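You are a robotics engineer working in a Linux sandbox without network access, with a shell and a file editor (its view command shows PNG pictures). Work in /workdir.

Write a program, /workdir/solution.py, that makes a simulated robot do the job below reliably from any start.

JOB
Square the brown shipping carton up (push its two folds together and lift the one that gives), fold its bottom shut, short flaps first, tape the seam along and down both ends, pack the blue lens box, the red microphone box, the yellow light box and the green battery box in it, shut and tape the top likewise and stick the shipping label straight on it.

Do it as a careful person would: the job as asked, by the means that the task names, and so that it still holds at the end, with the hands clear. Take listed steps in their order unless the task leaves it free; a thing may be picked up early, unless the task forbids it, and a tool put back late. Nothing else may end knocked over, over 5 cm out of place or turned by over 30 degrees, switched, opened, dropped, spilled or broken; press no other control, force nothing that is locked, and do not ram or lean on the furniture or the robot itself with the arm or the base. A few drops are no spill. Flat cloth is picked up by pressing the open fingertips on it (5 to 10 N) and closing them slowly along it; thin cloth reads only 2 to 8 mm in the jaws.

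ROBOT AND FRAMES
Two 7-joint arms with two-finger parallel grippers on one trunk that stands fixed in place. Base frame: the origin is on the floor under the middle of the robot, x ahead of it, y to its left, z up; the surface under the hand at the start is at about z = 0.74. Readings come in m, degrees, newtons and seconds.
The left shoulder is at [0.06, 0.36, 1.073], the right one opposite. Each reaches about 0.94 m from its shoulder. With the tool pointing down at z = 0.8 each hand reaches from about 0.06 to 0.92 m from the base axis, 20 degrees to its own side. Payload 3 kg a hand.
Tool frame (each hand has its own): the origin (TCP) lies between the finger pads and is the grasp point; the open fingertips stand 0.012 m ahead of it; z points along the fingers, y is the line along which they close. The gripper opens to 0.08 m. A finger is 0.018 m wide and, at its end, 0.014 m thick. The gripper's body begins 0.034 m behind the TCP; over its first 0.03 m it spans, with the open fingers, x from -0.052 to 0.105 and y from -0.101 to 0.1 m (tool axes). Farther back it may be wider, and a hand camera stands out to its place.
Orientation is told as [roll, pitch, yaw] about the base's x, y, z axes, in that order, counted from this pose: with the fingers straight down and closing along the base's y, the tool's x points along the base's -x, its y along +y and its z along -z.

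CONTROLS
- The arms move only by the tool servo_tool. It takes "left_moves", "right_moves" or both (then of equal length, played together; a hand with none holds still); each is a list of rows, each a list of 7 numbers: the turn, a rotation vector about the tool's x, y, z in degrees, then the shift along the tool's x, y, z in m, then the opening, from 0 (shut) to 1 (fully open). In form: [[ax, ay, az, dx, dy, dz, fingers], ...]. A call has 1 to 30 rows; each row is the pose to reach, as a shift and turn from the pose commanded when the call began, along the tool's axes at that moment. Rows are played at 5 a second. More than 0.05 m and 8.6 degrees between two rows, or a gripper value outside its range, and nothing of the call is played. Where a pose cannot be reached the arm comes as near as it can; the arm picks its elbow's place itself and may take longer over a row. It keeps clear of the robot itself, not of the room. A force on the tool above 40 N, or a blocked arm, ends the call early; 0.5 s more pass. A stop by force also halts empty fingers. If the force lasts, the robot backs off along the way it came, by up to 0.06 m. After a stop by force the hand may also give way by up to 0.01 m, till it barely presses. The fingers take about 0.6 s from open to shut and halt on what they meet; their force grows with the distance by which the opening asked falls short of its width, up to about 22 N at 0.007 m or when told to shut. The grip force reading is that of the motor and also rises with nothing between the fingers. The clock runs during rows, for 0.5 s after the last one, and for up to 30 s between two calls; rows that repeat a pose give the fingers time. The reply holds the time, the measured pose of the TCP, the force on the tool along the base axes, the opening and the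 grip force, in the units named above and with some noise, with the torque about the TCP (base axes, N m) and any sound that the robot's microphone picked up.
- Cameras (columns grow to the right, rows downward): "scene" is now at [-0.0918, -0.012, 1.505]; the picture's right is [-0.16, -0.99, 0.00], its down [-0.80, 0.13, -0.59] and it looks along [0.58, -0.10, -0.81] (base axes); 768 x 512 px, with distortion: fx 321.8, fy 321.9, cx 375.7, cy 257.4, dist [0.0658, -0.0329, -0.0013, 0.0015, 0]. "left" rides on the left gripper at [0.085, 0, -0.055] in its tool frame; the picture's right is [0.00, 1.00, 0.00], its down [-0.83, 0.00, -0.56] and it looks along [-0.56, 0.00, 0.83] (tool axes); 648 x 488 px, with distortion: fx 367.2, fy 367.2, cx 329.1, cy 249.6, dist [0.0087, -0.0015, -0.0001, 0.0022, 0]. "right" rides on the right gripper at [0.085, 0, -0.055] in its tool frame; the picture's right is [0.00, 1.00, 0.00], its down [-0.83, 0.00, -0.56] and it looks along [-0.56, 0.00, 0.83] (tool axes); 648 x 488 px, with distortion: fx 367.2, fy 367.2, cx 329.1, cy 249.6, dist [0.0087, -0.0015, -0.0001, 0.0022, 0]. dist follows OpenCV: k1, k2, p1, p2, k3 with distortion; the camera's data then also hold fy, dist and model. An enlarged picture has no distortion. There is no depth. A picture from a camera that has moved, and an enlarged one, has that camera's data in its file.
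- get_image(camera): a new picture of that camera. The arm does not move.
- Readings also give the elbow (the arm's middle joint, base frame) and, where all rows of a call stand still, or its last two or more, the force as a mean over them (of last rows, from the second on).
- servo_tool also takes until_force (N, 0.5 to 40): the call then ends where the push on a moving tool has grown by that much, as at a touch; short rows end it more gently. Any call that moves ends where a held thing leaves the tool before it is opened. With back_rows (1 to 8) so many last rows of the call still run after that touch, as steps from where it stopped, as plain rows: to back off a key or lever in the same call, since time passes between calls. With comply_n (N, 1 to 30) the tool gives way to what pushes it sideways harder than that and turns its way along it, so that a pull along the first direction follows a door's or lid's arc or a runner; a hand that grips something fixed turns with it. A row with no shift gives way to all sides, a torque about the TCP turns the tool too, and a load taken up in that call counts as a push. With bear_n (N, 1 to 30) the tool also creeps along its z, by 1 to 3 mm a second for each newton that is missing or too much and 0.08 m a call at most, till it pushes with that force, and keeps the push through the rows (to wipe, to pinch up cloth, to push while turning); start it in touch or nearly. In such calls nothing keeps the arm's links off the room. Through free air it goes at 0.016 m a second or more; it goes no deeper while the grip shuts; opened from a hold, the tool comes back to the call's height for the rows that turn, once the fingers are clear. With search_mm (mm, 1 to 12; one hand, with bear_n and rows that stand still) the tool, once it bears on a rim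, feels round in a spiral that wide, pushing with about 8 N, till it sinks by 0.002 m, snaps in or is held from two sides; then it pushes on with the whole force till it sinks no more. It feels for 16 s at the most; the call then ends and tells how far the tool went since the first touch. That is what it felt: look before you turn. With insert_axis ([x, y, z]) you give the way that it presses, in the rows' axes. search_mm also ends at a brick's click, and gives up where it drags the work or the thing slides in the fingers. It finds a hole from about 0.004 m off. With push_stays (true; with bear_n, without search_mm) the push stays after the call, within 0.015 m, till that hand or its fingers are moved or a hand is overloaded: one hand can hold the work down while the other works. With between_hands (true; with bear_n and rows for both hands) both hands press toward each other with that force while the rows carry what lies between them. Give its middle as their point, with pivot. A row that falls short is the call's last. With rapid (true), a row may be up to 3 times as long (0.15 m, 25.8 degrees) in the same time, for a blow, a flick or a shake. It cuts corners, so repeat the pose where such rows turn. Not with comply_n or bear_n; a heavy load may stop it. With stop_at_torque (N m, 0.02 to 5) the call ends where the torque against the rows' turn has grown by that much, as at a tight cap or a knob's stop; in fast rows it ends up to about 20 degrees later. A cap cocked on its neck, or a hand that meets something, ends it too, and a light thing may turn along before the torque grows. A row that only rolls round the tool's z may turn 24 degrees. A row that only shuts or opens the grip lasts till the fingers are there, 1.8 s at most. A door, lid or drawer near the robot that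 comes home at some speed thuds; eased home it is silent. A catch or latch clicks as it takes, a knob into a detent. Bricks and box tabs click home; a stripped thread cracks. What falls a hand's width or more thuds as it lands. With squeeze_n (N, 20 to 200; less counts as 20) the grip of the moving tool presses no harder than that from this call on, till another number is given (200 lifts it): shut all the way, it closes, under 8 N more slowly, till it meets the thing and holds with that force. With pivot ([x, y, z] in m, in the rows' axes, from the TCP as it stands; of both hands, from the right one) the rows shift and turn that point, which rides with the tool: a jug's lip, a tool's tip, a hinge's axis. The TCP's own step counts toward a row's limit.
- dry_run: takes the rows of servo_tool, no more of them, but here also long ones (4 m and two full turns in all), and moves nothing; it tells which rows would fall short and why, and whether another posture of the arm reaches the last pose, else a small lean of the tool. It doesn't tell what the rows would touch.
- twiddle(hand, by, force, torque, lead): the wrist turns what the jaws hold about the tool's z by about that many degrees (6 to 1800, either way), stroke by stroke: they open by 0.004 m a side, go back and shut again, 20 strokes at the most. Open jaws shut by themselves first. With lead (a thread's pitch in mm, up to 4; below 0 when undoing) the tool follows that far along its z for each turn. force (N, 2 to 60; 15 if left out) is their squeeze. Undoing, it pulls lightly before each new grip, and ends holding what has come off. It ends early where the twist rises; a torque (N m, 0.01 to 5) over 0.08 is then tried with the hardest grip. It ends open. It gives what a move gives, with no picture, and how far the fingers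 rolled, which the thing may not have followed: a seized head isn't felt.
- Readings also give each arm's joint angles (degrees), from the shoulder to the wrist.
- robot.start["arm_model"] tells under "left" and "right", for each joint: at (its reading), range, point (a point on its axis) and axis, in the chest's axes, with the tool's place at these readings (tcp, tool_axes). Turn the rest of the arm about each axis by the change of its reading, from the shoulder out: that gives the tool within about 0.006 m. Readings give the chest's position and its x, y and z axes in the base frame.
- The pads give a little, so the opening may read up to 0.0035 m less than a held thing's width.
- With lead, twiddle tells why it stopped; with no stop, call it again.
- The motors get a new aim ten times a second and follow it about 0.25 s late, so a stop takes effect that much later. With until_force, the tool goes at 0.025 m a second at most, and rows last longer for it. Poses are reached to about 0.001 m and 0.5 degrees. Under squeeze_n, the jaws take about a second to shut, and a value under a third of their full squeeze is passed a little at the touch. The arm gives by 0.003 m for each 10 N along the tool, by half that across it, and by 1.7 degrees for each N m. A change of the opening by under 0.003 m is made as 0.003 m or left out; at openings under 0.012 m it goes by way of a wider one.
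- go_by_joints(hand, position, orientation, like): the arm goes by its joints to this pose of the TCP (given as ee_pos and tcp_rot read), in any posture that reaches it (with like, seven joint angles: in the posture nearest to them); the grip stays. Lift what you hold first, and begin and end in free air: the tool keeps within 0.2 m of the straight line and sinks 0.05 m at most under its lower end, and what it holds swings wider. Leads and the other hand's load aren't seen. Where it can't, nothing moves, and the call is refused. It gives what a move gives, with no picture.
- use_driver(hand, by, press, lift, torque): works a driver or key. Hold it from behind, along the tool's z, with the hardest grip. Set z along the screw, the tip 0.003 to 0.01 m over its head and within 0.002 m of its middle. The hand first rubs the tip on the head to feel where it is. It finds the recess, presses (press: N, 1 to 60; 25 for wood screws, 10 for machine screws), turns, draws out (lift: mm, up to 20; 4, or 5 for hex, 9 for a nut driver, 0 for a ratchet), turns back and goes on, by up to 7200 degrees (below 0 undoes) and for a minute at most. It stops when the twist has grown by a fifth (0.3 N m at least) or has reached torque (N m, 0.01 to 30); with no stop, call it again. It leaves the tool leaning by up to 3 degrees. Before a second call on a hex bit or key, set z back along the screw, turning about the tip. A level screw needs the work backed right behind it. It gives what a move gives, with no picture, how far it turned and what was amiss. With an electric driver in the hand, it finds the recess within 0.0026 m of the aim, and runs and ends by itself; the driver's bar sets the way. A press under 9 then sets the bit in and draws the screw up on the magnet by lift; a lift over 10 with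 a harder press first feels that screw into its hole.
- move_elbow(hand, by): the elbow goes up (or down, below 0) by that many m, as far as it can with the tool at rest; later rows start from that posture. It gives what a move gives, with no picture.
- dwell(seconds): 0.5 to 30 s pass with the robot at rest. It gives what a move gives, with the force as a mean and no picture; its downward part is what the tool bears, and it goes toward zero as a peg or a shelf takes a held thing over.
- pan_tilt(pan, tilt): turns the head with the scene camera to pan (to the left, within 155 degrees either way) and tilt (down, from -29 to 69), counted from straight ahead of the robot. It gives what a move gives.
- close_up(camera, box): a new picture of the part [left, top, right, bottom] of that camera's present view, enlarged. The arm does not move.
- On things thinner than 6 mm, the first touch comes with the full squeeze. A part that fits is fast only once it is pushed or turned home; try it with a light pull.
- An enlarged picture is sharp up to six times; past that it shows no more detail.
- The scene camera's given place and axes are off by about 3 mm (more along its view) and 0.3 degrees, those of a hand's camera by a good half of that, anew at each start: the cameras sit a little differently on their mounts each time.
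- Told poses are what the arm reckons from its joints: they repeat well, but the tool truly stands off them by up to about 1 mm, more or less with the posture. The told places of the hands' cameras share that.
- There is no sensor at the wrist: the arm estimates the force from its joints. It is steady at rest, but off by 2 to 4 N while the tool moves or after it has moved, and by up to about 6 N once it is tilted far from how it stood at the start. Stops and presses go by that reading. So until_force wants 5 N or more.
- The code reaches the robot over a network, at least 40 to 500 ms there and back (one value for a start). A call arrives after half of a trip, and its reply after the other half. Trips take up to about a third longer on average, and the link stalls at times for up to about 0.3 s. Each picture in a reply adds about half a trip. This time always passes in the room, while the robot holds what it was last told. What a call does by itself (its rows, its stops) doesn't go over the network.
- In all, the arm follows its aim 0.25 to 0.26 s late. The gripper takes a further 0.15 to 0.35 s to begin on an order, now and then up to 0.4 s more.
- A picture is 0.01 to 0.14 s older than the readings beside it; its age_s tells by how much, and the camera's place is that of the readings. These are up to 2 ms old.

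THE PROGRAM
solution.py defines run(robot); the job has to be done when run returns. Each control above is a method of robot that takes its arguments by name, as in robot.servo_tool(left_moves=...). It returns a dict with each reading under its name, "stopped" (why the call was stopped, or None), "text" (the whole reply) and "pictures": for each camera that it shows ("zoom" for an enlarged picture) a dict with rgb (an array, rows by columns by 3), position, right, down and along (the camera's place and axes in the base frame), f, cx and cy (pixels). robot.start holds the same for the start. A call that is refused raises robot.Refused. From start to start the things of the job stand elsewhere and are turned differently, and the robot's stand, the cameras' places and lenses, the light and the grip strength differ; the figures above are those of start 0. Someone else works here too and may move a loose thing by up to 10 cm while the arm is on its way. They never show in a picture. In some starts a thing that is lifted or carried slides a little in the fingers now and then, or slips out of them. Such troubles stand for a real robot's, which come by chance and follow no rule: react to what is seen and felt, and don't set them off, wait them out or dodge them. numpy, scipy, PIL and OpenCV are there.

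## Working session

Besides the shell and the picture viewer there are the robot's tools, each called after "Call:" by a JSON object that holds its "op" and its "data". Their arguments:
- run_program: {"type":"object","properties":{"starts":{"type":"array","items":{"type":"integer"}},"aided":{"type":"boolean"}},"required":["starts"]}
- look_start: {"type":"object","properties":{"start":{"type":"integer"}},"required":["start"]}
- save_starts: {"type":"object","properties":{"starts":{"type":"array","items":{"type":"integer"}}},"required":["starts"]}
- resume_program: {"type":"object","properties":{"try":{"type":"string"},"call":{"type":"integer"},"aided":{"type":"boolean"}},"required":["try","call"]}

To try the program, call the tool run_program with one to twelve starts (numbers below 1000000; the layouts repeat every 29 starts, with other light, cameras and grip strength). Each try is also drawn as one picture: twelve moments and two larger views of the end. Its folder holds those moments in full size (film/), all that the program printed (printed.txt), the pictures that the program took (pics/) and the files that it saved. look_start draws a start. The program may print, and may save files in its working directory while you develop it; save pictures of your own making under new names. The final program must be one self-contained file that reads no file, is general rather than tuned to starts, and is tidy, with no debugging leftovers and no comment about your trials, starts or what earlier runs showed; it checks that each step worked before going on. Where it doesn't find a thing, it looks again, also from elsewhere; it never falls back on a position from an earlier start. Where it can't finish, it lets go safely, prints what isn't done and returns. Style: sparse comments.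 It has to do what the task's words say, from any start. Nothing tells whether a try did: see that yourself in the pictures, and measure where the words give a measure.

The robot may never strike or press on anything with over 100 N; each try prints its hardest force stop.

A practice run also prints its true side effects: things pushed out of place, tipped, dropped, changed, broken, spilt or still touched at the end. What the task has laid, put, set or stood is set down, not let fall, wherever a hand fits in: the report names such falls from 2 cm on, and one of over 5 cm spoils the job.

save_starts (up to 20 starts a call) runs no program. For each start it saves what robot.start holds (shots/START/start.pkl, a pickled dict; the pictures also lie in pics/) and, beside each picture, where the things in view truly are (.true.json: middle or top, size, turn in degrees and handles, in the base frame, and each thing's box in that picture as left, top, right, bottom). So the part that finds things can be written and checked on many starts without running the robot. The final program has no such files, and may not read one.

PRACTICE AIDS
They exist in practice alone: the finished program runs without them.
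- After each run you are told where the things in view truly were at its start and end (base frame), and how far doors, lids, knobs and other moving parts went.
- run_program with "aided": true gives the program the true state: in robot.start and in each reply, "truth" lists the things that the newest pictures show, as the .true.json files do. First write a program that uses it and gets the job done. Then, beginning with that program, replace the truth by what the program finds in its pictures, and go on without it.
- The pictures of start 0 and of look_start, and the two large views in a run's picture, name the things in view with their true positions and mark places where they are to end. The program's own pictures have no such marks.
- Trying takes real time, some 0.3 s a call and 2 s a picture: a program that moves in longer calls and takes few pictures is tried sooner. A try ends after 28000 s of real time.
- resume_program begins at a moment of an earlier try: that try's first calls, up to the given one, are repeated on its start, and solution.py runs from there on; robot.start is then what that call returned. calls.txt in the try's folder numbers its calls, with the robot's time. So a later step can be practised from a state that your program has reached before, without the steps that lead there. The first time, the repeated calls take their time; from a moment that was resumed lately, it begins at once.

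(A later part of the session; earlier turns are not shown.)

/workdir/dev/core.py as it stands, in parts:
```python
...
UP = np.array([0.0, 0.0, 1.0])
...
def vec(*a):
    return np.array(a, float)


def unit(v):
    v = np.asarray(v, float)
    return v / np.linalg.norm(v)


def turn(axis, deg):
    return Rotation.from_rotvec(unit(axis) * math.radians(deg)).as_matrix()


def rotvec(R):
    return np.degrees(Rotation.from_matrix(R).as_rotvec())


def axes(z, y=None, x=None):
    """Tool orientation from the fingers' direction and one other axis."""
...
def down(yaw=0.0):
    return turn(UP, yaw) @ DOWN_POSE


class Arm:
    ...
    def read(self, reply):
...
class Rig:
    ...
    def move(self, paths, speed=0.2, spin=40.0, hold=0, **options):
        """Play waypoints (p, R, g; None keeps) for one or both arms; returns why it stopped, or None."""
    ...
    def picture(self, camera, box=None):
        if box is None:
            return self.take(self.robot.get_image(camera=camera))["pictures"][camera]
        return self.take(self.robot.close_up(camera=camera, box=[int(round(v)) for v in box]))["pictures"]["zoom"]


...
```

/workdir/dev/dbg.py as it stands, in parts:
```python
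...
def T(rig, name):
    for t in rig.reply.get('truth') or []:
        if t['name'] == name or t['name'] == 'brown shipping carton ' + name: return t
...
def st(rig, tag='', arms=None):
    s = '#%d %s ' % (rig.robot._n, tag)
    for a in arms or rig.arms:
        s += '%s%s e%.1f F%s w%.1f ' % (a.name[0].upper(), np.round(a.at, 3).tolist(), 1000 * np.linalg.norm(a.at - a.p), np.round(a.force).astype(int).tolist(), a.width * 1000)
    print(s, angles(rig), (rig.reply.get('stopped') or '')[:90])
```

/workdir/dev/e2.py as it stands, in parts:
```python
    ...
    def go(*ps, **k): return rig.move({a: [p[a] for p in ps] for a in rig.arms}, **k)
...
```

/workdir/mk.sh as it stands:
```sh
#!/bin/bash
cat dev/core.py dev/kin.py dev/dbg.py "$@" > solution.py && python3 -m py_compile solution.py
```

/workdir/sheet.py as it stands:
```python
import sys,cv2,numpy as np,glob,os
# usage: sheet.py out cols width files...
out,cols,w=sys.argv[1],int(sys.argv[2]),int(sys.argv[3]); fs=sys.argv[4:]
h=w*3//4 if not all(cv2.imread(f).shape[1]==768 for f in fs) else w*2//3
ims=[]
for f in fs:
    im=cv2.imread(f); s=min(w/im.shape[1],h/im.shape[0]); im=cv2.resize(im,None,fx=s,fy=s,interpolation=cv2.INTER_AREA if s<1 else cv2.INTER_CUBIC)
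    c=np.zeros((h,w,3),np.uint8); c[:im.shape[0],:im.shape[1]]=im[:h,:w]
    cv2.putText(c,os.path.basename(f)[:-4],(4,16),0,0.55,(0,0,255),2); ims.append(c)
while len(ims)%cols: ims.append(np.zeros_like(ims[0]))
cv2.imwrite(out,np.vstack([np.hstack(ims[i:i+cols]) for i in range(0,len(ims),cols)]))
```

Call:
{"op": "run_program", "data": {"starts": [25], "aided": true}}

```text
start 25: the program ran to its end; ended at 44 s after 23 calls; force stops 0; side effects: none; picture: runs/014_start25/film.png
truly, at the start (base frame, m): brown shipping carton middle [0.557, 0.113, 0.742], turned -92.0 degrees; blue lens box middle [0.708, 0.387, 0.766], turned -86.0 degrees; brown shipping carton inside top [0.512, 0.115, 0.823], turned -92.0 degrees; red microphone box middle [0.682, 0.299, 0.76], turned -2.0 degrees; yellow light box middle [0.575, 0.389, 0.759], turned 3.0 degrees; green battery box middle [0.558, 0.299, 0.758], turned -5.0 degrees; shipping label middle [0.7, -0.397, 0.825], turned -90.0 degrees; brown shipping carton back bottom flap middle [0.459, -0.043, 0.751], turned to 0.0 degrees (shut 90.0, open 0.0); brown shipping carton back wall middle [0.551, -0.047, 0.751], turned to 178.0 degrees (shut 90.0, open 0.0); brown shipping carton back top flap middle [0.642, -0.05, 0.751], turned to 0.0 degrees (shut 90.0, open 0.0); brown shipping carton front bottom flap middle [0.466, 0.117, 0.742], turned to 0.0 degrees (shut 90.0, open 0.0); shallow goods tray middle [0.63, 0.345, 0.747], turned -90.0 degrees; brown shipping carton left bottom flap middle [0.471, 0.147, 0.748], turned to 0.0 degrees (shut 90.0, open 0.0); brown shipping carton left wall middle [0.558, 0.143, 0.748], turned to 2.0 degrees (shut 90.0, open 0.0); brown shipping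 carton front top flap middle [0.648, 0.109, 0.742], turned to 0.0 degrees (shut 90.0, open 0.0); brown shipping carton left top flap middle [0.646, 0.14, 0.748], turned to 0.0 degrees (shut 90.0, open 0.0)
truly, at the end (base frame, m): brown shipping carton middle [0.557, 0.092, 0.742], turned -93.0 degrees; blue lens box middle [0.708, 0.387, 0.766], turned -86.0 degrees; red microphone box middle [0.682, 0.299, 0.76], turned -2.0 degrees; yellow light box middle [0.575, 0.389, 0.759], turned 3.0 degrees; green battery box middle [0.558, 0.299, 0.758], turned -5.0 degrees; shipping label middle [0.7, -0.397, 0.825], turned -90.0 degrees; brown shipping carton left wall middle [0.56, 0.152, 0.806], turned to 49.7 degrees (shut 90.0, open 0.0); red tape gun middle [0.64, -0.272, 0.779], turned 0.0 degrees; brown shipping carton left top flap middle [0.647, 0.148, 0.806], turned to 0.0 degrees (shut 90.0, open 0.0); brown shipping carton left bottom flap middle [0.472, 0.156, 0.806], turned to 0.0 degrees (shut 90.0, open 0.0); shallow goods tray middle [0.63, 0.345, 0.747], turned -90.0 degrees; brown shipping carton right wall middle [0.549, -0.071, 0.804], turned to 49.7 degrees (shut 90.0, open 0.0); packing tool board middle [0.64, -0.335, 0.745], turned -90.0 degrees; brown shipping carton right bottom flap middle [0.462, -0.066, 0.803], turned to -0.0 degrees (shut 90.0, open 0.0); brown shipping carton right top flap middle [0.637, -0.075, 0.803], turned to 0.1 degrees (shut 90.0, open 0.0); brown shipping carton back wall middle [0.552, -0.011, 0.868], turned to 130.3 degrees (shut 90.0, open 0.0)
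truly, parts that move: brown shipping carton back bottom flap turns from 90 (shut) to 0 (open) degrees: 0 at the start, 0 to 0 on the way, 0 at the end; brown shipping carton back wall turns from 90 (shut) to 0 (open) degrees: 178 at the start, 69.3 to 178 on the way, 130.3 at the end; brown shipping carton back top flap turns from 90 (shut) to 0 (open) degrees: 0 at the start, 0 to 0 on the way, 0 at the end; brown shipping carton front bottom flap turns from 90 (shut) to 0 (open) degrees: 0 at the start, 0 to 0.1 on the way, 0.1 at the end; brown shipping carton left bottom flap turns from 90 (shut) to 0 (open) degrees: 0 at the start, 0 to 0 on the way, 0 at the end; brown shipping carton left wall turns from 90 (shut) to 0 (open) degrees: 2 at the start, 2 to 110.7 on the way, 49.7 at the end; brown shipping carton front top flap turns from 90 (shut) to 0 (open) degrees: 0 at the start, 0 to 0.1 on the way, 0.1 at the end; brown shipping carton left top flap turns from 90 (shut) to 0 (open) degrees: 0 at the start, 0 to 0 on the way, 0 at the end
#8  L[0.565, 0.216, 0.754] e11.3 F[1, 26, 2] w48.1 R[0.543, -0.18, 0.753] e12.0 F[-2, -26, 4] w48.3  C[0.558, 0.098, 0.742] y-93 t0 bw=178 lw=2 
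#9  L[0.565, 0.215, 0.772] e11.1 F[1, 24, -2] w48.1 R[0.543, -0.18, 0.752] e12.3 F[-2, -28, 2] w48.3  C[0.558, 0.098, 0.751] y-93 t5 bw=173 lw=7 
#10  L[0.564, 0.212, 0.812] e5.9 F[2, 14, 2] w48.1 R[0.543, -0.177, 0.752] e6.7 F[-1, -14, -2] w48.3  C[0.558, 0.099, 0.771] y-93 t15 bw=163 lw=17 
#11  L[0.564, 0.212, 0.911] e0.9 F[-1, 5, -3] w48.1 R[0.544, -0.178, 0.9] e2.7 F[1, -2, -2] w48.1  C[0.558, 0.095, 0.877] y-93 t12 bw=153 lw=27 
#12  L[0.564, 0.206, 0.92] e1.6 F[0, 6, -1] w48.1 R[0.544, -0.17, 0.92] e1.5 F[0, -3, -1] w48.1  C[0.558, 0.09, 0.877] y-93 t18 bw=136 lw=44 
#13  L[0.563, 0.186, 0.919] e0.5 F[0, 4, -3] w48.1 R[0.545, -0.151, 0.919] e1.1 F[-1, -2, -2] w48.1  C[0.557, 0.078, 0.858] y-93 t28 bw=109 lw=71 
#14  L[0.562, 0.166, 0.918] e0.4 F[0, 2, -1] w48.1 R[0.546, -0.131, 0.918] e1.0 F[-1, -1, -2] w48.1  C[0.556, 0.065, 0.847] y-93 t35 bw=90 lw=90 
#15  L[0.561, 0.143, 0.918] e0.5 F[-1, 3, 0] w48.1 R[0.547, -0.108, 0.917] e1.2 F[0, 0, -2] w48.1  C[0.555, 0.045, 0.842] y-93 t39 bw=71 lw=109 
#18  L[0.561, 0.155, 0.888] e0.5 F[-1, 1, 0] w48.1 R[0.547, -0.121, 0.888] e2.0 F[0, -1, 2] w48.1  C[0.556, 0.058, 0.811] y-93 t39 bw=80 lw=100 rw=100 
#19  L[0.562, 0.167, 0.878] e0.7 F[-2, 0, 1] w48.1 R[0.546, -0.132, 0.878] e2.1 F[-1, -2, 1] w48.1  C[0.556, 0.066, 0.806] y-93 t36 bw=90 lw=90 rw=90 
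#20  L[0.563, 0.177, 0.866] e0.6 F[-1, 1, -2] w48.1 R[0.546, -0.143, 0.867] e2.4 F[0, -2, 2] w48.1  C[0.557, 0.072, 0.8] y-93 t32 bw=100 lw=80 rw=80 
#21  L[0.563, 0.187, 0.854] e0.8 F[0, 3, 1] w48.1 R[0.545, -0.152, 0.855] e2.4 F[-1, -2, 2] w48.1  C[0.557, 0.079, 0.794] y-93 t28 bw=110 lw=70 rw=70 
#23  L[0.568, 0.286, 0.953] e0.7 F[-1, 0, -2] w48.1 R[0.539, -0.251, 0.953] e1.1 F[0, 2, -1] w48.1  C[0.557, 0.092, 0.742] y-93 t0 bw=130 lw=50 rw=50 
#24  L[0.568, 0.286, 0.953] e0.7 F[-1, 0, -2] w48.1 R[0.539, -0.251, 0.953] e1.1 F[0, 2, -1] w48.1  C[0.557, 0.092, 0.742] y-93 t0 lw=50 rw=50
```

```bash
cd /workdir; d=$(ls -d runs/* | tail -1); python3 sheet.py v/a.png 3 500 $d/pics/*zoom.png
```

```text
(no output)
```

View /workdir/v/a.png

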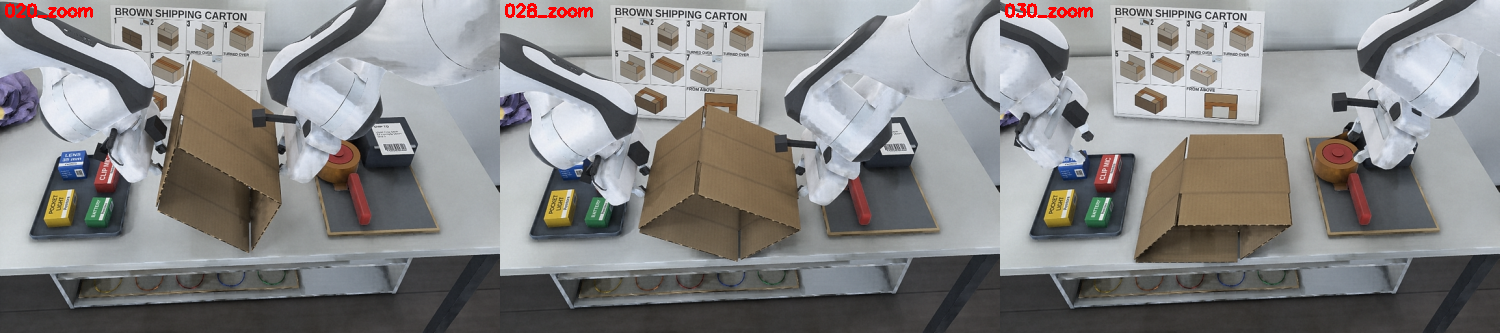

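```bash
cd /workdir; cp dev/e2.py dev/e2_square.py
cat > dev/e3.py <<'EOF'
def gun_pose(roller, travel, phi, grasp_u=0.06):
    """TCP pose that puts the roller's middle at a point."""
    f = math.radians(phi)
    h = travel * math.cos(f) + UP * math.sin(f); v = -travel * math.sin(f) + UP * math.cos(f)
    return roller + h * (0.236 - grasp_u) + v * 0.0318, axes(np.cross(h, v), y=v)
def gst(rig, tag):
    t = T(rig, 'red tape gun'); R = rig.right
    print(tag, R.at, R.force, R.torque, 'w', R.width, rig.reply['right_gripper_force'], 'gun in tool', None if not t else (R.rot.T @ (vec(*t['centre']) - R.at), R.rot.T @ (vec(*t['handles'][0]) - R.at), t['tilt']), rig.reply['stopped'])
def run(robot):
    rig = Rig(robot); L, R = rig.arms
    rig.move({R: [(vec(0.5,-0.45,1.15),)]})
    rig.picture('scene')
    t = T(rig, 'red tape gun'); a = math.radians(t['yaw']); u, v = vec(math.cos(a), math.sin(a), 0), vec(-math.sin(a), math.cos(a), 0)
    g = vec(*t['handles'][0]) + 0.06 * u
    rig.move({R: [(g + 0.12 * UP, down(t['yaw']), 0.6), (g,)]}, speed=0.15); gst(rig, 'open')
    rig.go(R, g=0.0, hold=6); gst(rig, 'shut')
    rig.go(R, g + 0.03 * UP, speed=0.05, hold=3); gst(rig, 'up')
    rig.go(R, g + 0.2 * UP, speed=0.1, hold=3); gst(rig, 'up2')
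    rig.picture('scene', [330,130,690,370])
    trav = vec(-1, 0, 0)
    p, Rm = gun_pose(vec(0.62, -0.03, 0.86), trav, 70)
    rig.go(R, p, Rm, speed=0.1, spin=30, hold=3); gst(rig, 'upright'); print(R.joints)
    rig.move({L: [(vec(0.56, 0.13, 0.86), turn((1,0,0), -35) @ down(90), 0.5)]})
    rig.move({L: [(vec(0.56, 0.13, 0.76),)]}, speed=0.05); st(rig)
    rig.picture('scene', [250,100,610,340]); rig.picture('left'); rig.picture('right')
EOF
./mk.sh dev/e3.py
```

```text
(no output)
```

Call:
{"op": "run_program", "data": {"starts": [25], "aided": true}}

```text
start 25: the program ran to its end; ended at 28 s after 13 calls; force stops 0; side effects: tape gun is still touched; gear carton left is still touched; picture: runs/015_start25/film.png
truly, at the start (base frame, m): brown shipping carton middle [0.557, 0.113, 0.742], turned -92.0 degrees; blue lens box middle [0.708, 0.387, 0.766], turned -86.0 degrees; brown shipping carton inside top [0.512, 0.115, 0.823], turned -92.0 degrees; red microphone box middle [0.682, 0.299, 0.76], turned -2.0 degrees; yellow light box middle [0.575, 0.389, 0.759], turned 3.0 degrees; green battery box middle [0.558, 0.299, 0.758], turned -5.0 degrees; shipping label middle [0.7, -0.397, 0.825], turned -90.0 degrees; brown shipping carton back bottom flap middle [0.459, -0.043, 0.751], turned to 0.0 degrees (shut 90.0, open 0.0); brown shipping carton back wall middle [0.551, -0.047, 0.751], turned to 178.0 degrees (shut 90.0, open 0.0); brown shipping carton back top flap middle [0.642, -0.05, 0.751], turned to 0.0 degrees (shut 90.0, open 0.0); brown shipping carton front bottom flap middle [0.466, 0.117, 0.742], turned to 0.0 degrees (shut 90.0, open 0.0); shallow goods tray middle [0.63, 0.345, 0.747], turned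 -90.0 degrees; brown shipping carton left bottom flap middle [0.471, 0.147, 0.748], turned to 0.0 degrees (shut 90.0, open 0.0); brown shipping carton left wall middle [0.558, 0.143, 0.748], turned to 2.0 degrees (shut 90.0, open 0.0); brown shipping carton front top flap middle [0.648, 0.109, 0.742], turned to 0.0 degrees (shut 90.0, open 0.0); brown shipping carton left top flap middle [0.646, 0.14, 0.748], turned to 0.0 degrees (shut 90.0, open 0.0)
truly, at the end (base frame, m): blue lens box middle [0.708, 0.387, 0.766], turned -86.0 degrees; brown shipping carton inside top [0.513, 0.115, 0.823], turned -92.0 degrees; red microphone box middle [0.682, 0.299, 0.76], turned -2.0 degrees; yellow light box middle [0.575, 0.389, 0.759], turned 3.0 degrees; green battery box middle [0.558, 0.299, 0.758], turned -5.0 degrees; shipping label middle [0.7, -0.397, 0.825], turned -90.0 degrees; brown shipping carton left wall middle [0.558, 0.143, 0.748], turned to 2.0 degrees (shut 90.0, open 0.0); red tape gun middle [0.617, -0.031, 1.01], turned 0.0 degrees; brown shipping carton left top flap middle [0.646, 0.14, 0.748], turned to 0.0 degrees (shut 90.0, open 0.0); brown shipping carton left bottom flap middle [0.471, 0.147, 0.748], turned to 0.0 degrees (shut 90.0, open 0.0); brown shipping carton front top flap middle [0.648, 0.109, 0.742], turned to 0.1 degrees (shut 90.0, open 0.0); brown shipping carton front bottom flap middle [0.466, 0.117, 0.742], turned to 0.0 degrees (shut 90.0, open 0.0); brown shipping carton back wall middle [0.551, -0.047, 0.751], turned to 178.0 degrees (shut 90.0, open 0.0); brown shipping carton back top flap middle [0.642, -0.05, 0.751], turned to 0.0 degrees (shut 90.0, open 0.0); brown shipping carton back bottom flap middle [0.459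, -0.043, 0.751], turned to 0.0 degrees (shut 90.0, open 0.0); shallow goods tray middle [0.63, 0.345, 0.747], turned -90.0 degrees
truly, parts that move: brown shipping carton back bottom flap turns from 90 (shut) to 0 (open) degrees: 0 at the start, 0 to 0 on the way, 0 at the end; brown shipping carton back wall turns from 90 (shut) to 0 (open) degrees: 178 at the start, 178 to 178 on the way, 178 at the end; brown shipping carton back top flap turns from 90 (shut) to 0 (open) degrees: 0 at the start, 0 to 0 on the way, 0 at the end; brown shipping carton front bottom flap turns from 90 (shut) to 0 (open) degrees: 0 at the start, 0 to 0 on the way, 0 at the end; brown shipping carton left bottom flap turns from 90 (shut) to 0 (open) degrees: 0 at the start, 0 to 0 on the way, 0 at the end; brown shipping carton left wall turns from 90 (shut) to 0 (open) degrees: 2 at the start, 2 to 2 on the way, 2 at the end; brown shipping carton front top flap turns from 90 (shut) to 0 (open) degrees: 0 at the start, 0 to 0.1 on the way, 0.1 at the end; brown shipping carton left top flap turns from 90 (shut) to 0 (open) degrees: 0 at the start, 0 to 0 on the way, 0 at the end
open [ 0.6057 -0.2903  0.7788] [ 0.6  1.  -0.1] [-0.16 -0.08 -0.01] w 0.0481 0.0 gun in tool (array([-0.0343,  0.0182, -0.0002]), array([ 0.0597,  0.0004, -0.0002]), 0) None
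shut [ 0.6057 -0.2904  0.7788] [ 0.7  0.6 -0.4] [-0.19  0.08 -0.13] w 0.0219 33.0 gun in tool (array([-0.0343,  0.0173, -0.0002]), array([ 0.0597,  0.0005, -0.0002]), 0) None
up [ 0.6051 -0.2908  0.8083] [-0.3  0.7 -4.2] [-0.01  0.03 -0.07] w 0.0219 33.2 gun in tool (array([-0.0339,  0.0178,  0.0005]), array([ 0.0601, -0.0002,  0.0001]), 0) None
up2 [ 0.606  -0.2906  0.9786] [ 0.7  1.2 -4.2] [-0.34  0.49 -0.34] w 0.0219 32.7 gun in tool (array([-0.034 ,  0.0176, -0.0005]), array([ 0.06  , -0.0004, -0.0003]), 0) None
upright [ 0.5896 -0.0306  1.0359] [ 0.2  2.3 -9. ] [ 0.84  0.15 -0.33] w 0.0219 32.9 gun in tool (array([-0.0338,  0.0168, -0.0002]), array([ 0.0598,  0.    , -0.0007]), 90) None
[ -1.1  19.4  16.9 121.2  98.   76.1  18.3]
#11  L[0.56, 0.13, 0.765] e5.0 F[-6, 1, 14] w40.0 R[0.59, -0.03, 1.036] e0.4 F[1, 1, -8] w21.9  C[0.557, 0.113, 0.742] y-92 t0 bw=178 lw=2
```

```bash
cd /workdir; d=$(ls -d runs/* | tail -1); tail -3 $d/calls.txt; python3 sheet.py v/a.png 2 560 $(ls $d/pics/*.png | tail -4)
```

```text
11 27.1 s close_up
12 27.5 s get_image
13 27.9 s get_image
```

View /workdir/v/a.png

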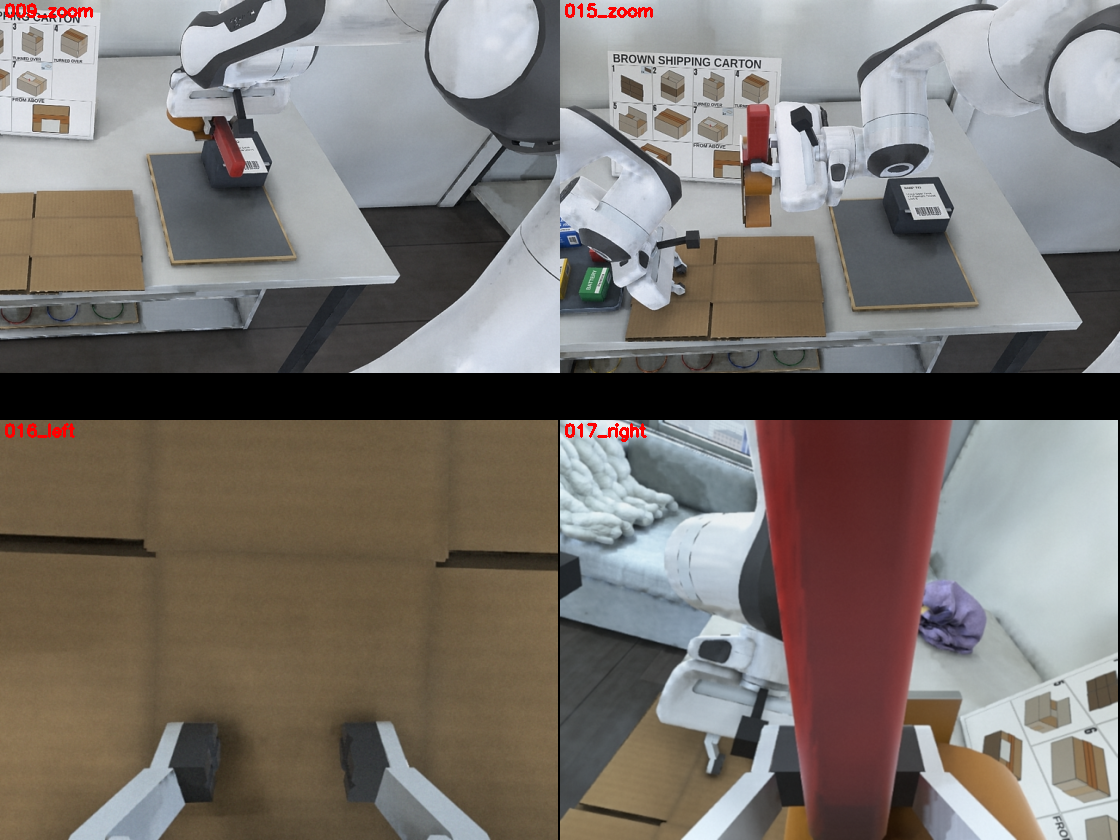

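```bash
cd /workdir; python3 - <<'EOF'
s=open('dev/e3.py').read()
s=s[:s.index('def run')]
s=s.replace("rig.reply['stopped'])","rig.reply['stopped'], [l for l in rig.reply['text'].split('\\n') if 'sound' in l or 'hear' in l])")
s=s.replace("print(tag, R.at, R.force, R.torque, 'w', R.width, rig.reply['right_gripper_force'], 'gun in tool', None if not t else (R.rot.T @ (vec(*t['centre']) - R.at), R.rot.T @ (vec(*t['handles'][0]) - R.at), t['tilt']),","print(tag, 'e', np.round(1000*(R.at-R.p),1), 'r', np.round(rotvec(R.rot@R.R.T),1), 'F', R.force, 'w', R.width, None if not t else np.round(1000*R.rot.T @ (vec(*t['centre']) - R.at)),")
open('dev/gun.py','w').write(s)
EOF
cat > dev/e3.py <<'EOF'
def run(robot):
    rig = Rig(robot); L, R = rig.arms; R.g = 0.0
    rig.picture('scene', [250,130,550,330])
    trav = vec(-1, 0, 0)
    def to(x, z, phi, tag, **k):
        rig.go(R, *gun_pose(vec(x, -0.03, z), trav, phi), hold=2, **k); gst(rig, tag)
    to(0.65, 0.775, 70, 'above', speed=0.1)
    to(0.65, 0.764, 70, 'touch', speed=0.02)
    to(0.65, 0.761, 70, 'press', speed=0.02)
    to(0.60, 0.761, 70, 'd1', speed=0.04)
    to(0.53, 0.761, 70, 'd2', speed=0.04)
    rig.picture('scene', [250,130,550,330])
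    to(0.50, 0.80, 70, 'lift', speed=0.04)
    rig.picture('scene', [250,130,550,330])
    to(0.50, 0.81, 100, 'tilt', speed=0.04, spin=15)
    rig.picture('scene', [250,130,550,330])
    to(0.50, 0.82, 130, 'tilt2', speed=0.04, spin=15)
    rig.picture('scene', [250,130,550,330])
    to(0.47, 0.84, 140, 'pull', speed=0.04, spin=15)
    rig.picture('scene', [250,130,550,330])
    to(0.47, 0.9, 90, 'away', speed=0.06, spin=25)
    rig.picture('scene', [250,130,550,330])
    print(rig.reply['truth'][-1])
EOF
./mk.sh dev/gun.py dev/e3.py
```

```text
(no output)
```

Call:
{"op": "resume_program", "data": {"try": "015_start25", "call": 10, "aided": true}}

```text
start 25: the program ran to its end; ended at 57 s after 17 calls; force stops 0; side effects: tape gun is still touched; gear carton left is still touched; picture: runs/016_start25/film.png
truly, at the start (base frame, m): brown shipping carton middle [0.557, 0.113, 0.742], turned -92.0 degrees; blue lens box middle [0.708, 0.387, 0.766], turned -86.0 degrees; brown shipping carton inside top [0.512, 0.115, 0.823], turned -92.0 degrees; red microphone box middle [0.682, 0.299, 0.76], turned -2.0 degrees; yellow light box middle [0.575, 0.389, 0.759], turned 3.0 degrees; green battery box middle [0.558, 0.299, 0.758], turned -5.0 degrees; shipping label middle [0.7, -0.397, 0.825], turned -90.0 degrees; brown shipping carton back bottom flap middle [0.459, -0.043, 0.751], turned to 0.0 degrees (shut 90.0, open 0.0); brown shipping carton back wall middle [0.551, -0.047, 0.751], turned to 178.0 degrees (shut 90.0, open 0.0); brown shipping carton back top flap middle [0.642, -0.05, 0.751], turned to 0.0 degrees (shut 90.0, open 0.0); brown shipping carton front bottom flap middle [0.466, 0.117, 0.742], turned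 to 0.0 degrees (shut 90.0, open 0.0); shallow goods tray middle [0.63, 0.345, 0.747], turned -90.0 degrees; brown shipping carton left bottom flap middle [0.471, 0.147, 0.748], turned to 0.0 degrees (shut 90.0, open 0.0); brown shipping carton left wall middle [0.558, 0.143, 0.748], turned to 2.0 degrees (shut 90.0, open 0.0); brown shipping carton front top flap middle [0.648, 0.109, 0.742], turned to 0.0 degrees (shut 90.0, open 0.0); brown shipping carton left top flap middle [0.646, 0.14, 0.748], turned to 0.0 degrees (shut 90.0, open 0.0)
truly, at the end (base frame, m): brown shipping carton middle [0.558, 0.113, 0.742], turned -92.0 degrees; blue lens box middle [0.708, 0.387, 0.766], turned -86.0 degrees; brown shipping carton inside top [0.513, 0.115, 0.823], turned -92.0 degrees; red microphone box middle [0.682, 0.299, 0.76], turned -2.0 degrees; yellow light box middle [0.575, 0.389, 0.759], turned 3.0 degrees; green battery box middle [0.558, 0.299, 0.758], turned -5.0 degrees; shipping label middle [0.7, -0.397, 0.825], turned -90.0 degrees; brown shipping carton left wall middle [0.559, 0.143, 0.748], turned to 2.0 degrees (shut 90.0, open 0.0); red tape gun middle [0.518, -0.03, 1.042], turned 75.0 degrees; brown shipping carton left top flap middle [0.646, 0.14, 0.748], turned to 0.0 degrees (shut 90.0, open 0.0); brown shipping carton front top flap middle [0.649, 0.109, 0.742], turned to 0.1 degrees (shut 90.0, open 0.0); brown shipping carton left bottom flap middle [0.472, 0.147, 0.748], turned to 0.0 degrees (shut 90.0, open 0.0); brown shipping carton front bottom flap middle [0.466, 0.117, 0.742], turned to 0.1 degrees (shut 90.0, open 0.0); brown shipping carton back wall middle [0.551, -0.047, 0.751], turned to 178.0 degrees (shut 90.0, open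 0.0); brown shipping carton back top flap middle [0.642, -0.05, 0.751], turned to 0.4 degrees (shut 90.0, open 0.0); brown shipping carton back bottom flap middle [0.46, -0.043, 0.751], turned to 0.0 degrees (shut 90.0, open 0.0)
truly, parts that move: brown shipping carton back bottom flap turns from 90 (shut) to 0 (open) degrees: 0 at the start, 0 to 0 on the way, 0 at the end; brown shipping carton back wall turns from 90 (shut) to 0 (open) degrees: 178 at the start, 178 to 178 on the way, 178 at the end; brown shipping carton back top flap turns from 90 (shut) to 0 (open) degrees: 0 at the start, 0 to 0.5 on the way, 0.4 at the end; brown shipping carton front bottom flap turns from 90 (shut) to 0 (open) degrees: 0 at the start, 0 to 0.1 on the way, 0.1 at the end; brown shipping carton left bottom flap turns from 90 (shut) to 0 (open) degrees: 0 at the start, 0 to 0 on the way, 0 at the end; brown shipping carton left wall turns from 90 (shut) to 0 (open) degrees: 2 at the start, 2 to 2 on the way, 2 at the end; brown shipping carton front top flap turns from 90 (shut) to 0 (open) degrees: 0 at the start, 0 to 0.1 on the way, 0.1 at the end; brown shipping carton left top flap turns from 90 (shut) to 0 (open) degrees: 0 at the start, 0 to 0 on the way, 0 at the end
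above e [-0.9  0.7  0.1] r [0.4 0.2 0.2] F [-0.4  2.8 -9. ] w 0.0219 [-33.  18.   0.] None []
touch e [-0.9  0.5  0.5] r [0.4 0.1 0.2] F [ 0.2  3.2 -5.9] w 0.0219 [-34.  18.   0.] None []
press e [0.1 0.8 3. ] r [ 0.3 -0.2  0.1] F [-0.6  2.5  1.7] w 0.0219 [-33.  18.   0.] None []
d1 e [0.1 0.5 2.9] r [ 0.3 -0.9  0.1] F [2.7 2.1 0.9] w 0.0219 [-34.  17.   0.] None []
d2 e [0.2 0.8 3. ] r [ 0.1 -0.9 -0.1] F [ 2.3  1.7 -0.7] w 0.0219 [-34.  17.   0.] None []
lift e [-0.5  0.1  0.3] r [0.3 0.  0. ] F [ 1.3  2.5 -9.3] w 0.0219 [-34.  17.  -0.] None []
tilt e [-0.5  0.2  0.6] r [0.2 0.1 0.2] F [-0.4  3.  -9.3] w 0.0219 [-34.  18.   1.] None []
tilt2 e [-0.8  0.6 -0.1] r [0.1 0.  0.2] F [ 0.   3.7 -8.1] w 0.0219 [-33.  17.   0.] None []
pull e [-0.4  1.  -0.2] r [ 0.2 -0.1  0.1] F [ 0.   3.2 -8.1] w 0.0219 [-34.  17.  -0.] None []
away e [-0.4  0.   0.1] r [0.  0.3 0.1] F [ 0.   2.5 -8.7] w 0.0219 [-34.  17.  -0.] None []
{'name': 'brown shipping carton back bottom flap', 'centre': [0.46, -0.043, 0.751], 'handles': [[0.426, -0.077, 0.751]], 'moves': 'turns', 'axis': [-0.04, -1.0, 0.0], 'pivot': [0.5, -0.045, 0.751], 'now': 0.0, 'shut_open': [90.0, 0.0]}
```

```bash
cd /workdir; d=$(ls -d runs/* | tail -1); tail -3 $d/calls.txt; python3 sheet.py v/a.png 3 520 $(ls $d/pics/*zoom.png | tail -6)
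```

```text
25 51.9 s close_up
26 56.7 s servo_tool
27 56.9 s close_up
```

View /workdir/v/a.png

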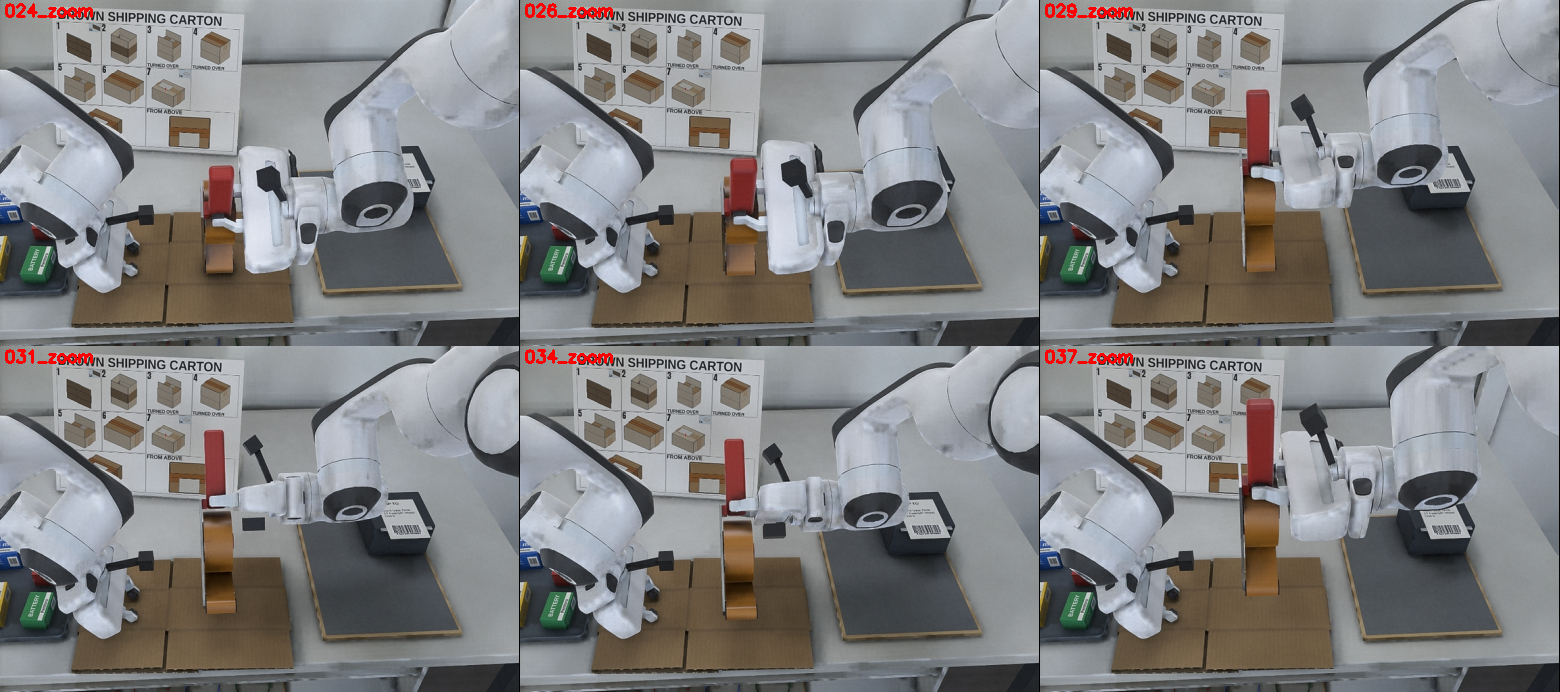

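```bash
cd /workdir
cat > dev/e2.py <<'EOF'
def run(robot):
    rig = Rig(robot); L, R = rig.arms
    rig.picture('scene')
    def frame():
        t = T(rig, 'brown shipping carton'); c = vec(*t['centre'][:2], 0.74); a = math.radians(t['yaw'])
        return c, vec(math.cos(a), math.sin(a), 0), vec(-math.sin(a), math.cos(a), 0)
    c, ex, ey = frame()
    rig.move({L: [(c - 0.05 * ex + 0.1 * UP, down(0), 1)], R: [(c + 0.21 * ex + 0.1 * UP, down(0), 1)]})
    rig.move({L: [(c - 0.05 * ex + 0.0185 * UP,)], R: [(c + 0.21 * ex + 0.0225 * UP,)]}, speed=0.1, hold=2)
    rig.move({a: [(a.p + 0.018 * ex,), (a.p + 0.018 * ex + 0.06 * UP,)] for a in rig.arms}, speed=0.08)
    c, ex, ey = frame()
    mid = c + 0.08 * ex
    def pose(th, push, hl, hr, tilt=0, roll=0):
        t = math.radians(th)
        d = math.sqrt(0.22 ** 2 + 0.16 ** 2 + 2 * 0.22 * 0.16 * math.cos(t)) + 0.004 * math.sin(t / 2)
        w = math.sqrt(d * d - (hl - hr) ** 2)
        Q = turn(ex, -roll)
        RL, RR = Q @ turn(ey, -tilt) @ axes(-UP, x=-ex), Q @ turn(ey, tilt) @ axes(-UP, x=-ex)
        A = mid - w / 2 * ex + hl * UP; B = mid + w / 2 * ex + hr * UP; u = unit(B - A)
        return {L: (A + u * push - RL @ vec(-0.009, 0, 0.012), RL, 0.6), R: (B - u * push - RR @ vec(0.009, 0, 0.012), RR, 0.6)}
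    def go(*ps, **k): return rig.move({a: [p[a] for p in ps] for a in rig.arms}, **k)
    zl, zr = 0.0015, 0.007
    p = pose(0, -0.008, zl, zr)
    go({a: (p[a][0] + 0.06 * UP,) + p[a][1:] for a in p}); go(p, speed=0.1)
    go(pose(0, 0.0125, zl, zr), speed=0.03, hold=1); st(rig)
    go(pose(0, 0.0125, zl + 0.02, zr), speed=0.01); st(rig)
    go(pose(10, 0.010, 0.04, zr), pose(15, 0.007, 0.06, zr), speed=0.03); st(rig)
    go(pose(20, 0.005, 0.09, 0.03), pose(30, 0.003, 0.13, 0.12, 10), pose(40, 0.003, 0.16, 0.16, 20), speed=0.08); st(rig)
    for tilt in (45, 65, 85):
        go(pose(45, 0.003, 0.17, 0.17, tilt), speed=0.05, spin=20); st(rig)
    rig.picture('scene', [200,130,560,370]); rig.picture('right', [204,250,444,430])
    go(*[pose(50, 0.003, 0.18, 0.18, 85, r) for r in (30, 60, 90)], speed=0.05, spin=30); st(rig)
    go(pose(50, 0.003, 0.136, 0.136, 85, 90), speed=0.05); st(rig)
    rig.picture('scene', [200,130,560,370])
    for top in (120, 135):
        go(*[pose(t, 0.002, 0.135, 0.135, 85, 90) for t in range(60, top + 1, 15)], speed=0.05, hold=2); st(rig)
        go(pose(55, 0.002, 0.135, 0.135, 85, 90), speed=0.05, hold=3); st(rig)
        rig.picture('scene', [200,130,560,370])
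    print(L.joints, R.joints)
EOF
./mk.sh dev/e2.py
```

```text
(no output)
```

Call:
{"op": "run_program", "data": {"starts": [25], "aided": true}}

```text
start 25: the program ran to its end; ended at 48 s after 24 calls; force stops 0; side effects: none; picture: runs/017_start25/film.png
truly, at the start (base frame, m): brown shipping carton middle [0.557, 0.113, 0.742], turned -92.0 degrees; blue lens box middle [0.708, 0.387, 0.766], turned -86.0 degrees; brown shipping carton inside top [0.512, 0.115, 0.823], turned -92.0 degrees; red microphone box middle [0.682, 0.299, 0.76], turned -2.0 degrees; yellow light box middle [0.575, 0.389, 0.759], turned 3.0 degrees; green battery box middle [0.558, 0.299, 0.758], turned -5.0 degrees; shipping label middle [0.7, -0.397, 0.825], turned -90.0 degrees; brown shipping carton back bottom flap middle [0.459, -0.043, 0.751], turned to 0.0 degrees (shut 90.0, open 0.0); brown shipping carton back wall middle [0.551, -0.047, 0.751], turned to 178.0 degrees (shut 90.0, open 0.0); brown shipping carton back top flap middle [0.642, -0.05, 0.751], turned to 0.0 degrees (shut 90.0, open 0.0); brown shipping carton front bottom flap middle [0.466, 0.117, 0.742], turned to 0.0 degrees (shut 90.0, open 0.0); shallow goods tray middle [0.63, 0.345, 0.747], turned -90.0 degrees; brown shipping carton left bottom flap middle [0.471, 0.147, 0.748], turned to 0.0 degrees (shut 90.0, open 0.0); brown shipping carton left wall middle [0.558, 0.143, 0.748], turned to 2.0 degrees (shut 90.0, open 0.0); brown shipping carton front top flap middle [0.648, 0.109, 0.742], turned to 0.0 degrees (shut 90.0, open 0.0); brown shipping carton left top flap middle [0.646, 0.14, 0.748], turned to 0.0 degrees (shut 90.0, open 0.0)
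truly, at the end (base frame, m): brown shipping carton middle [0.485, 0.07, 0.871], turned -131.0 degrees; blue lens box middle [0.708, 0.387, 0.766], turned -86.0 degrees; brown shipping carton inside top [0.547, 0.017, 0.916], turned -131.0 degrees; red microphone box middle [0.682, 0.299, 0.76], turned -2.0 degrees; yellow light box middle [0.575, 0.389, 0.759], turned 3.0 degrees; green battery box middle [0.558, 0.299, 0.758], turned -5.0 degrees; shipping label middle [0.7, -0.397, 0.825], turned -90.0 degrees; brown shipping carton right wall middle [0.476, -0.066, 0.871], turned to 92.1 degrees (shut 90.0, open 0.0); brown shipping carton left wall middle [0.622, 0.104, 0.871], turned to 92.1 degrees (shut 90.0, open 0.0); brown shipping carton right bottom flap middle [0.476, -0.066, 0.959], turned to -0.0 degrees (shut 90.0, open 0.0); brown shipping carton left bottom flap middle [0.622, 0.104, 0.959], turned to 0.0 degrees (shut 90.0, open 0.0); brown shipping carton right top flap middle [0.476, -0.066, 0.784], turned to 0.1 degrees (shut 90.0, open 0.0); brown shipping carton left top flap middle [0.622, 0.104, 0.784], turned to 0.0 degrees (shut 90.0, open 0.0); brown shipping carton back wall middle [0.613, -0.032, 0.871], turned to 87.9 degrees (shut 90.0, open 0.0); brown shipping carton front bottom flap middle [0.485, 0.07, 0.963], turned to 0.1 degrees (shut 90.0, open 0.0); brown shipping carton back bottom flap middle [0.613, -0.032, 0.963], turned to 0.0 degrees (shut 90.0, open 0.0)
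truly, parts that move: brown shipping carton back bottom flap turns from 90 (shut) to 0 (open) degrees: 0 at the start, 0 to 0 on the way, 0 at the end; brown shipping carton back wall turns from 90 (shut) to 0 (open) degrees: 178 at the start, 45 to 178 on the way, 87.9 at the end; brown shipping carton back top flap turns from 90 (shut) to 0 (open) degrees: 0 at the start, 0 to 0 on the way, 0 at the end; brown shipping carton front bottom flap turns from 90 (shut) to 0 (open) degrees: 0 at the start, 0 to 0.1 on the way, 0.1 at the end; brown shipping carton left bottom flap turns from 90 (shut) to 0 (open) degrees: 0 at the start, 0 to 0 on the way, 0 at the end; brown shipping carton left wall turns from 90 (shut) to 0 (open) degrees: 2 at the start, 2 to 135 on the way, 92.1 at the end; brown shipping carton front top flap turns from 90 (shut) to 0 (open) degrees: 0 at the start, 0 to 0.1 on the way, 0.1 at the end; brown shipping carton left top flap turns from 90 (shut) to 0 (open) degrees: 0 at the start, 0 to 0 on the way, 0 at the end
#8  L[0.562, 0.216, 0.754] e11.5 F[-3, 28, 2] w48.1 R[0.548, -0.18, 0.758] e12.0 F[0, -27, 1] w48.1  C[0.558, 0.098, 0.742] y-92 t0 bw=178 lw=2 
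#9  L[0.562, 0.215, 0.772] e11.0 F[1, 27, -2] w48.1 R[0.548, -0.18, 0.758] e11.8 F[1, -27, -2] w48.1  C[0.558, 0.098, 0.751] y-92 t5 bw=174 lw=6 
#10  L[0.562, 0.212, 0.811] e5.8 F[-1, 14, 0] w48.1 R[0.548, -0.177, 0.758] e6.5 F[0, -14, -2] w48.1  C[0.558, 0.099, 0.77] y-92 t15 bw=163 lw=17 
#11  L[0.561, 0.208, 0.908] e1.0 F[-1, 3, -1] w48.1 R[0.548, -0.173, 0.907] e2.0 F[0, -2, -2] w48.1  C[0.557, 0.092, 0.866] y-92 t17 bw=139 lw=41 
#12  L[0.561, 0.207, 0.912] e0.6 F[-2, 4, 0] w48.1 R[0.548, -0.172, 0.912] e1.2 F[0, -3, -2] w48.1  C[0.557, 0.09, 0.872] y-92 t19 bw=134 lw=46 
#13  L[0.561, 0.206, 0.907] e0.7 F[-1, 3, -2] w48.1 R[0.548, -0.171, 0.907] e1.2 F[-2, -1, -5] w48.1  C[0.557, 0.09, 0.871] y-92 t19 bw=133 lw=47 
#14  L[0.56, 0.205, 0.902] e0.8 F[-2, 5, -1] w48.1 R[0.548, -0.169, 0.902] e0.9 F[-1, 0, -4] w48.1  C[0.556, 0.09, 0.868] y-92 t20 bw=132 lw=48 
#17  L[0.553, 0.202, 0.92] e0.8 F[-3, 3, -1] w47.8 R[0.54, -0.166, 0.92] e0.8 F[0, 0, -5] w48.1  C[0.512, 0.089, 0.92] y-115 t90 bw=126 lw=54 rw=54 
#18  L[0.553, 0.202, 0.876] e0.2 F[-2, 3, -1] w47.8 R[0.54, -0.166, 0.876] e1.0 F[-1, -1, -4] w47.8  C[0.511, 0.089, 0.875] y-115 t90 bw=127 lw=53 rw=53 
#20  L[0.55, 0.13, 0.874] e1.0 F[-1, 4, -3] w48.1 R[0.543, -0.093, 0.874] e0.8 F[0, 2, -5] w48.1  C[0.473, 0.043, 0.873] y-138 t90 bw=59 lw=121 rw=121 
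#21  L[0.553, 0.198, 0.876] e0.7 F[-3, 0, -2] w48.1 R[0.54, -0.163, 0.875] e0.5 F[0, 4, -5] w48.1  C[0.493, 0.074, 0.871] y-126 t90 bw=100 lw=80 rw=80 
#23  L[0.55, 0.111, 0.875] e2.2 F[-2, 7, -2] w48.1 R[0.543, -0.074, 0.874] e2.1 F[0, -3, -3] w47.8  C[0.469, 0.031, 0.872] y-143 t90 bw=45 lw=135 rw=135 
#24  L[0.553, 0.198, 0.875] e0.6 F[-3, -1, -3] w48.1 R[0.54, -0.162, 0.875] e0.5 F[0, 3, -4] w48.1  C[0.485, 0.07, 0.871] y-131 t90 bw=88 lw=92 rw=92 
[-50.1  50.8  46.7 121.6  54.6  68.4 -57.4] [ -4.6  34.5   3.4 124.9  84.9  90.1 110.7]
```

```bash
cd /workdir; d=$(ls -d runs/* | tail -1); python3 sheet.py v/a.png 3 500 $d/pics/*zoom.png
```

```text
(no output)
```

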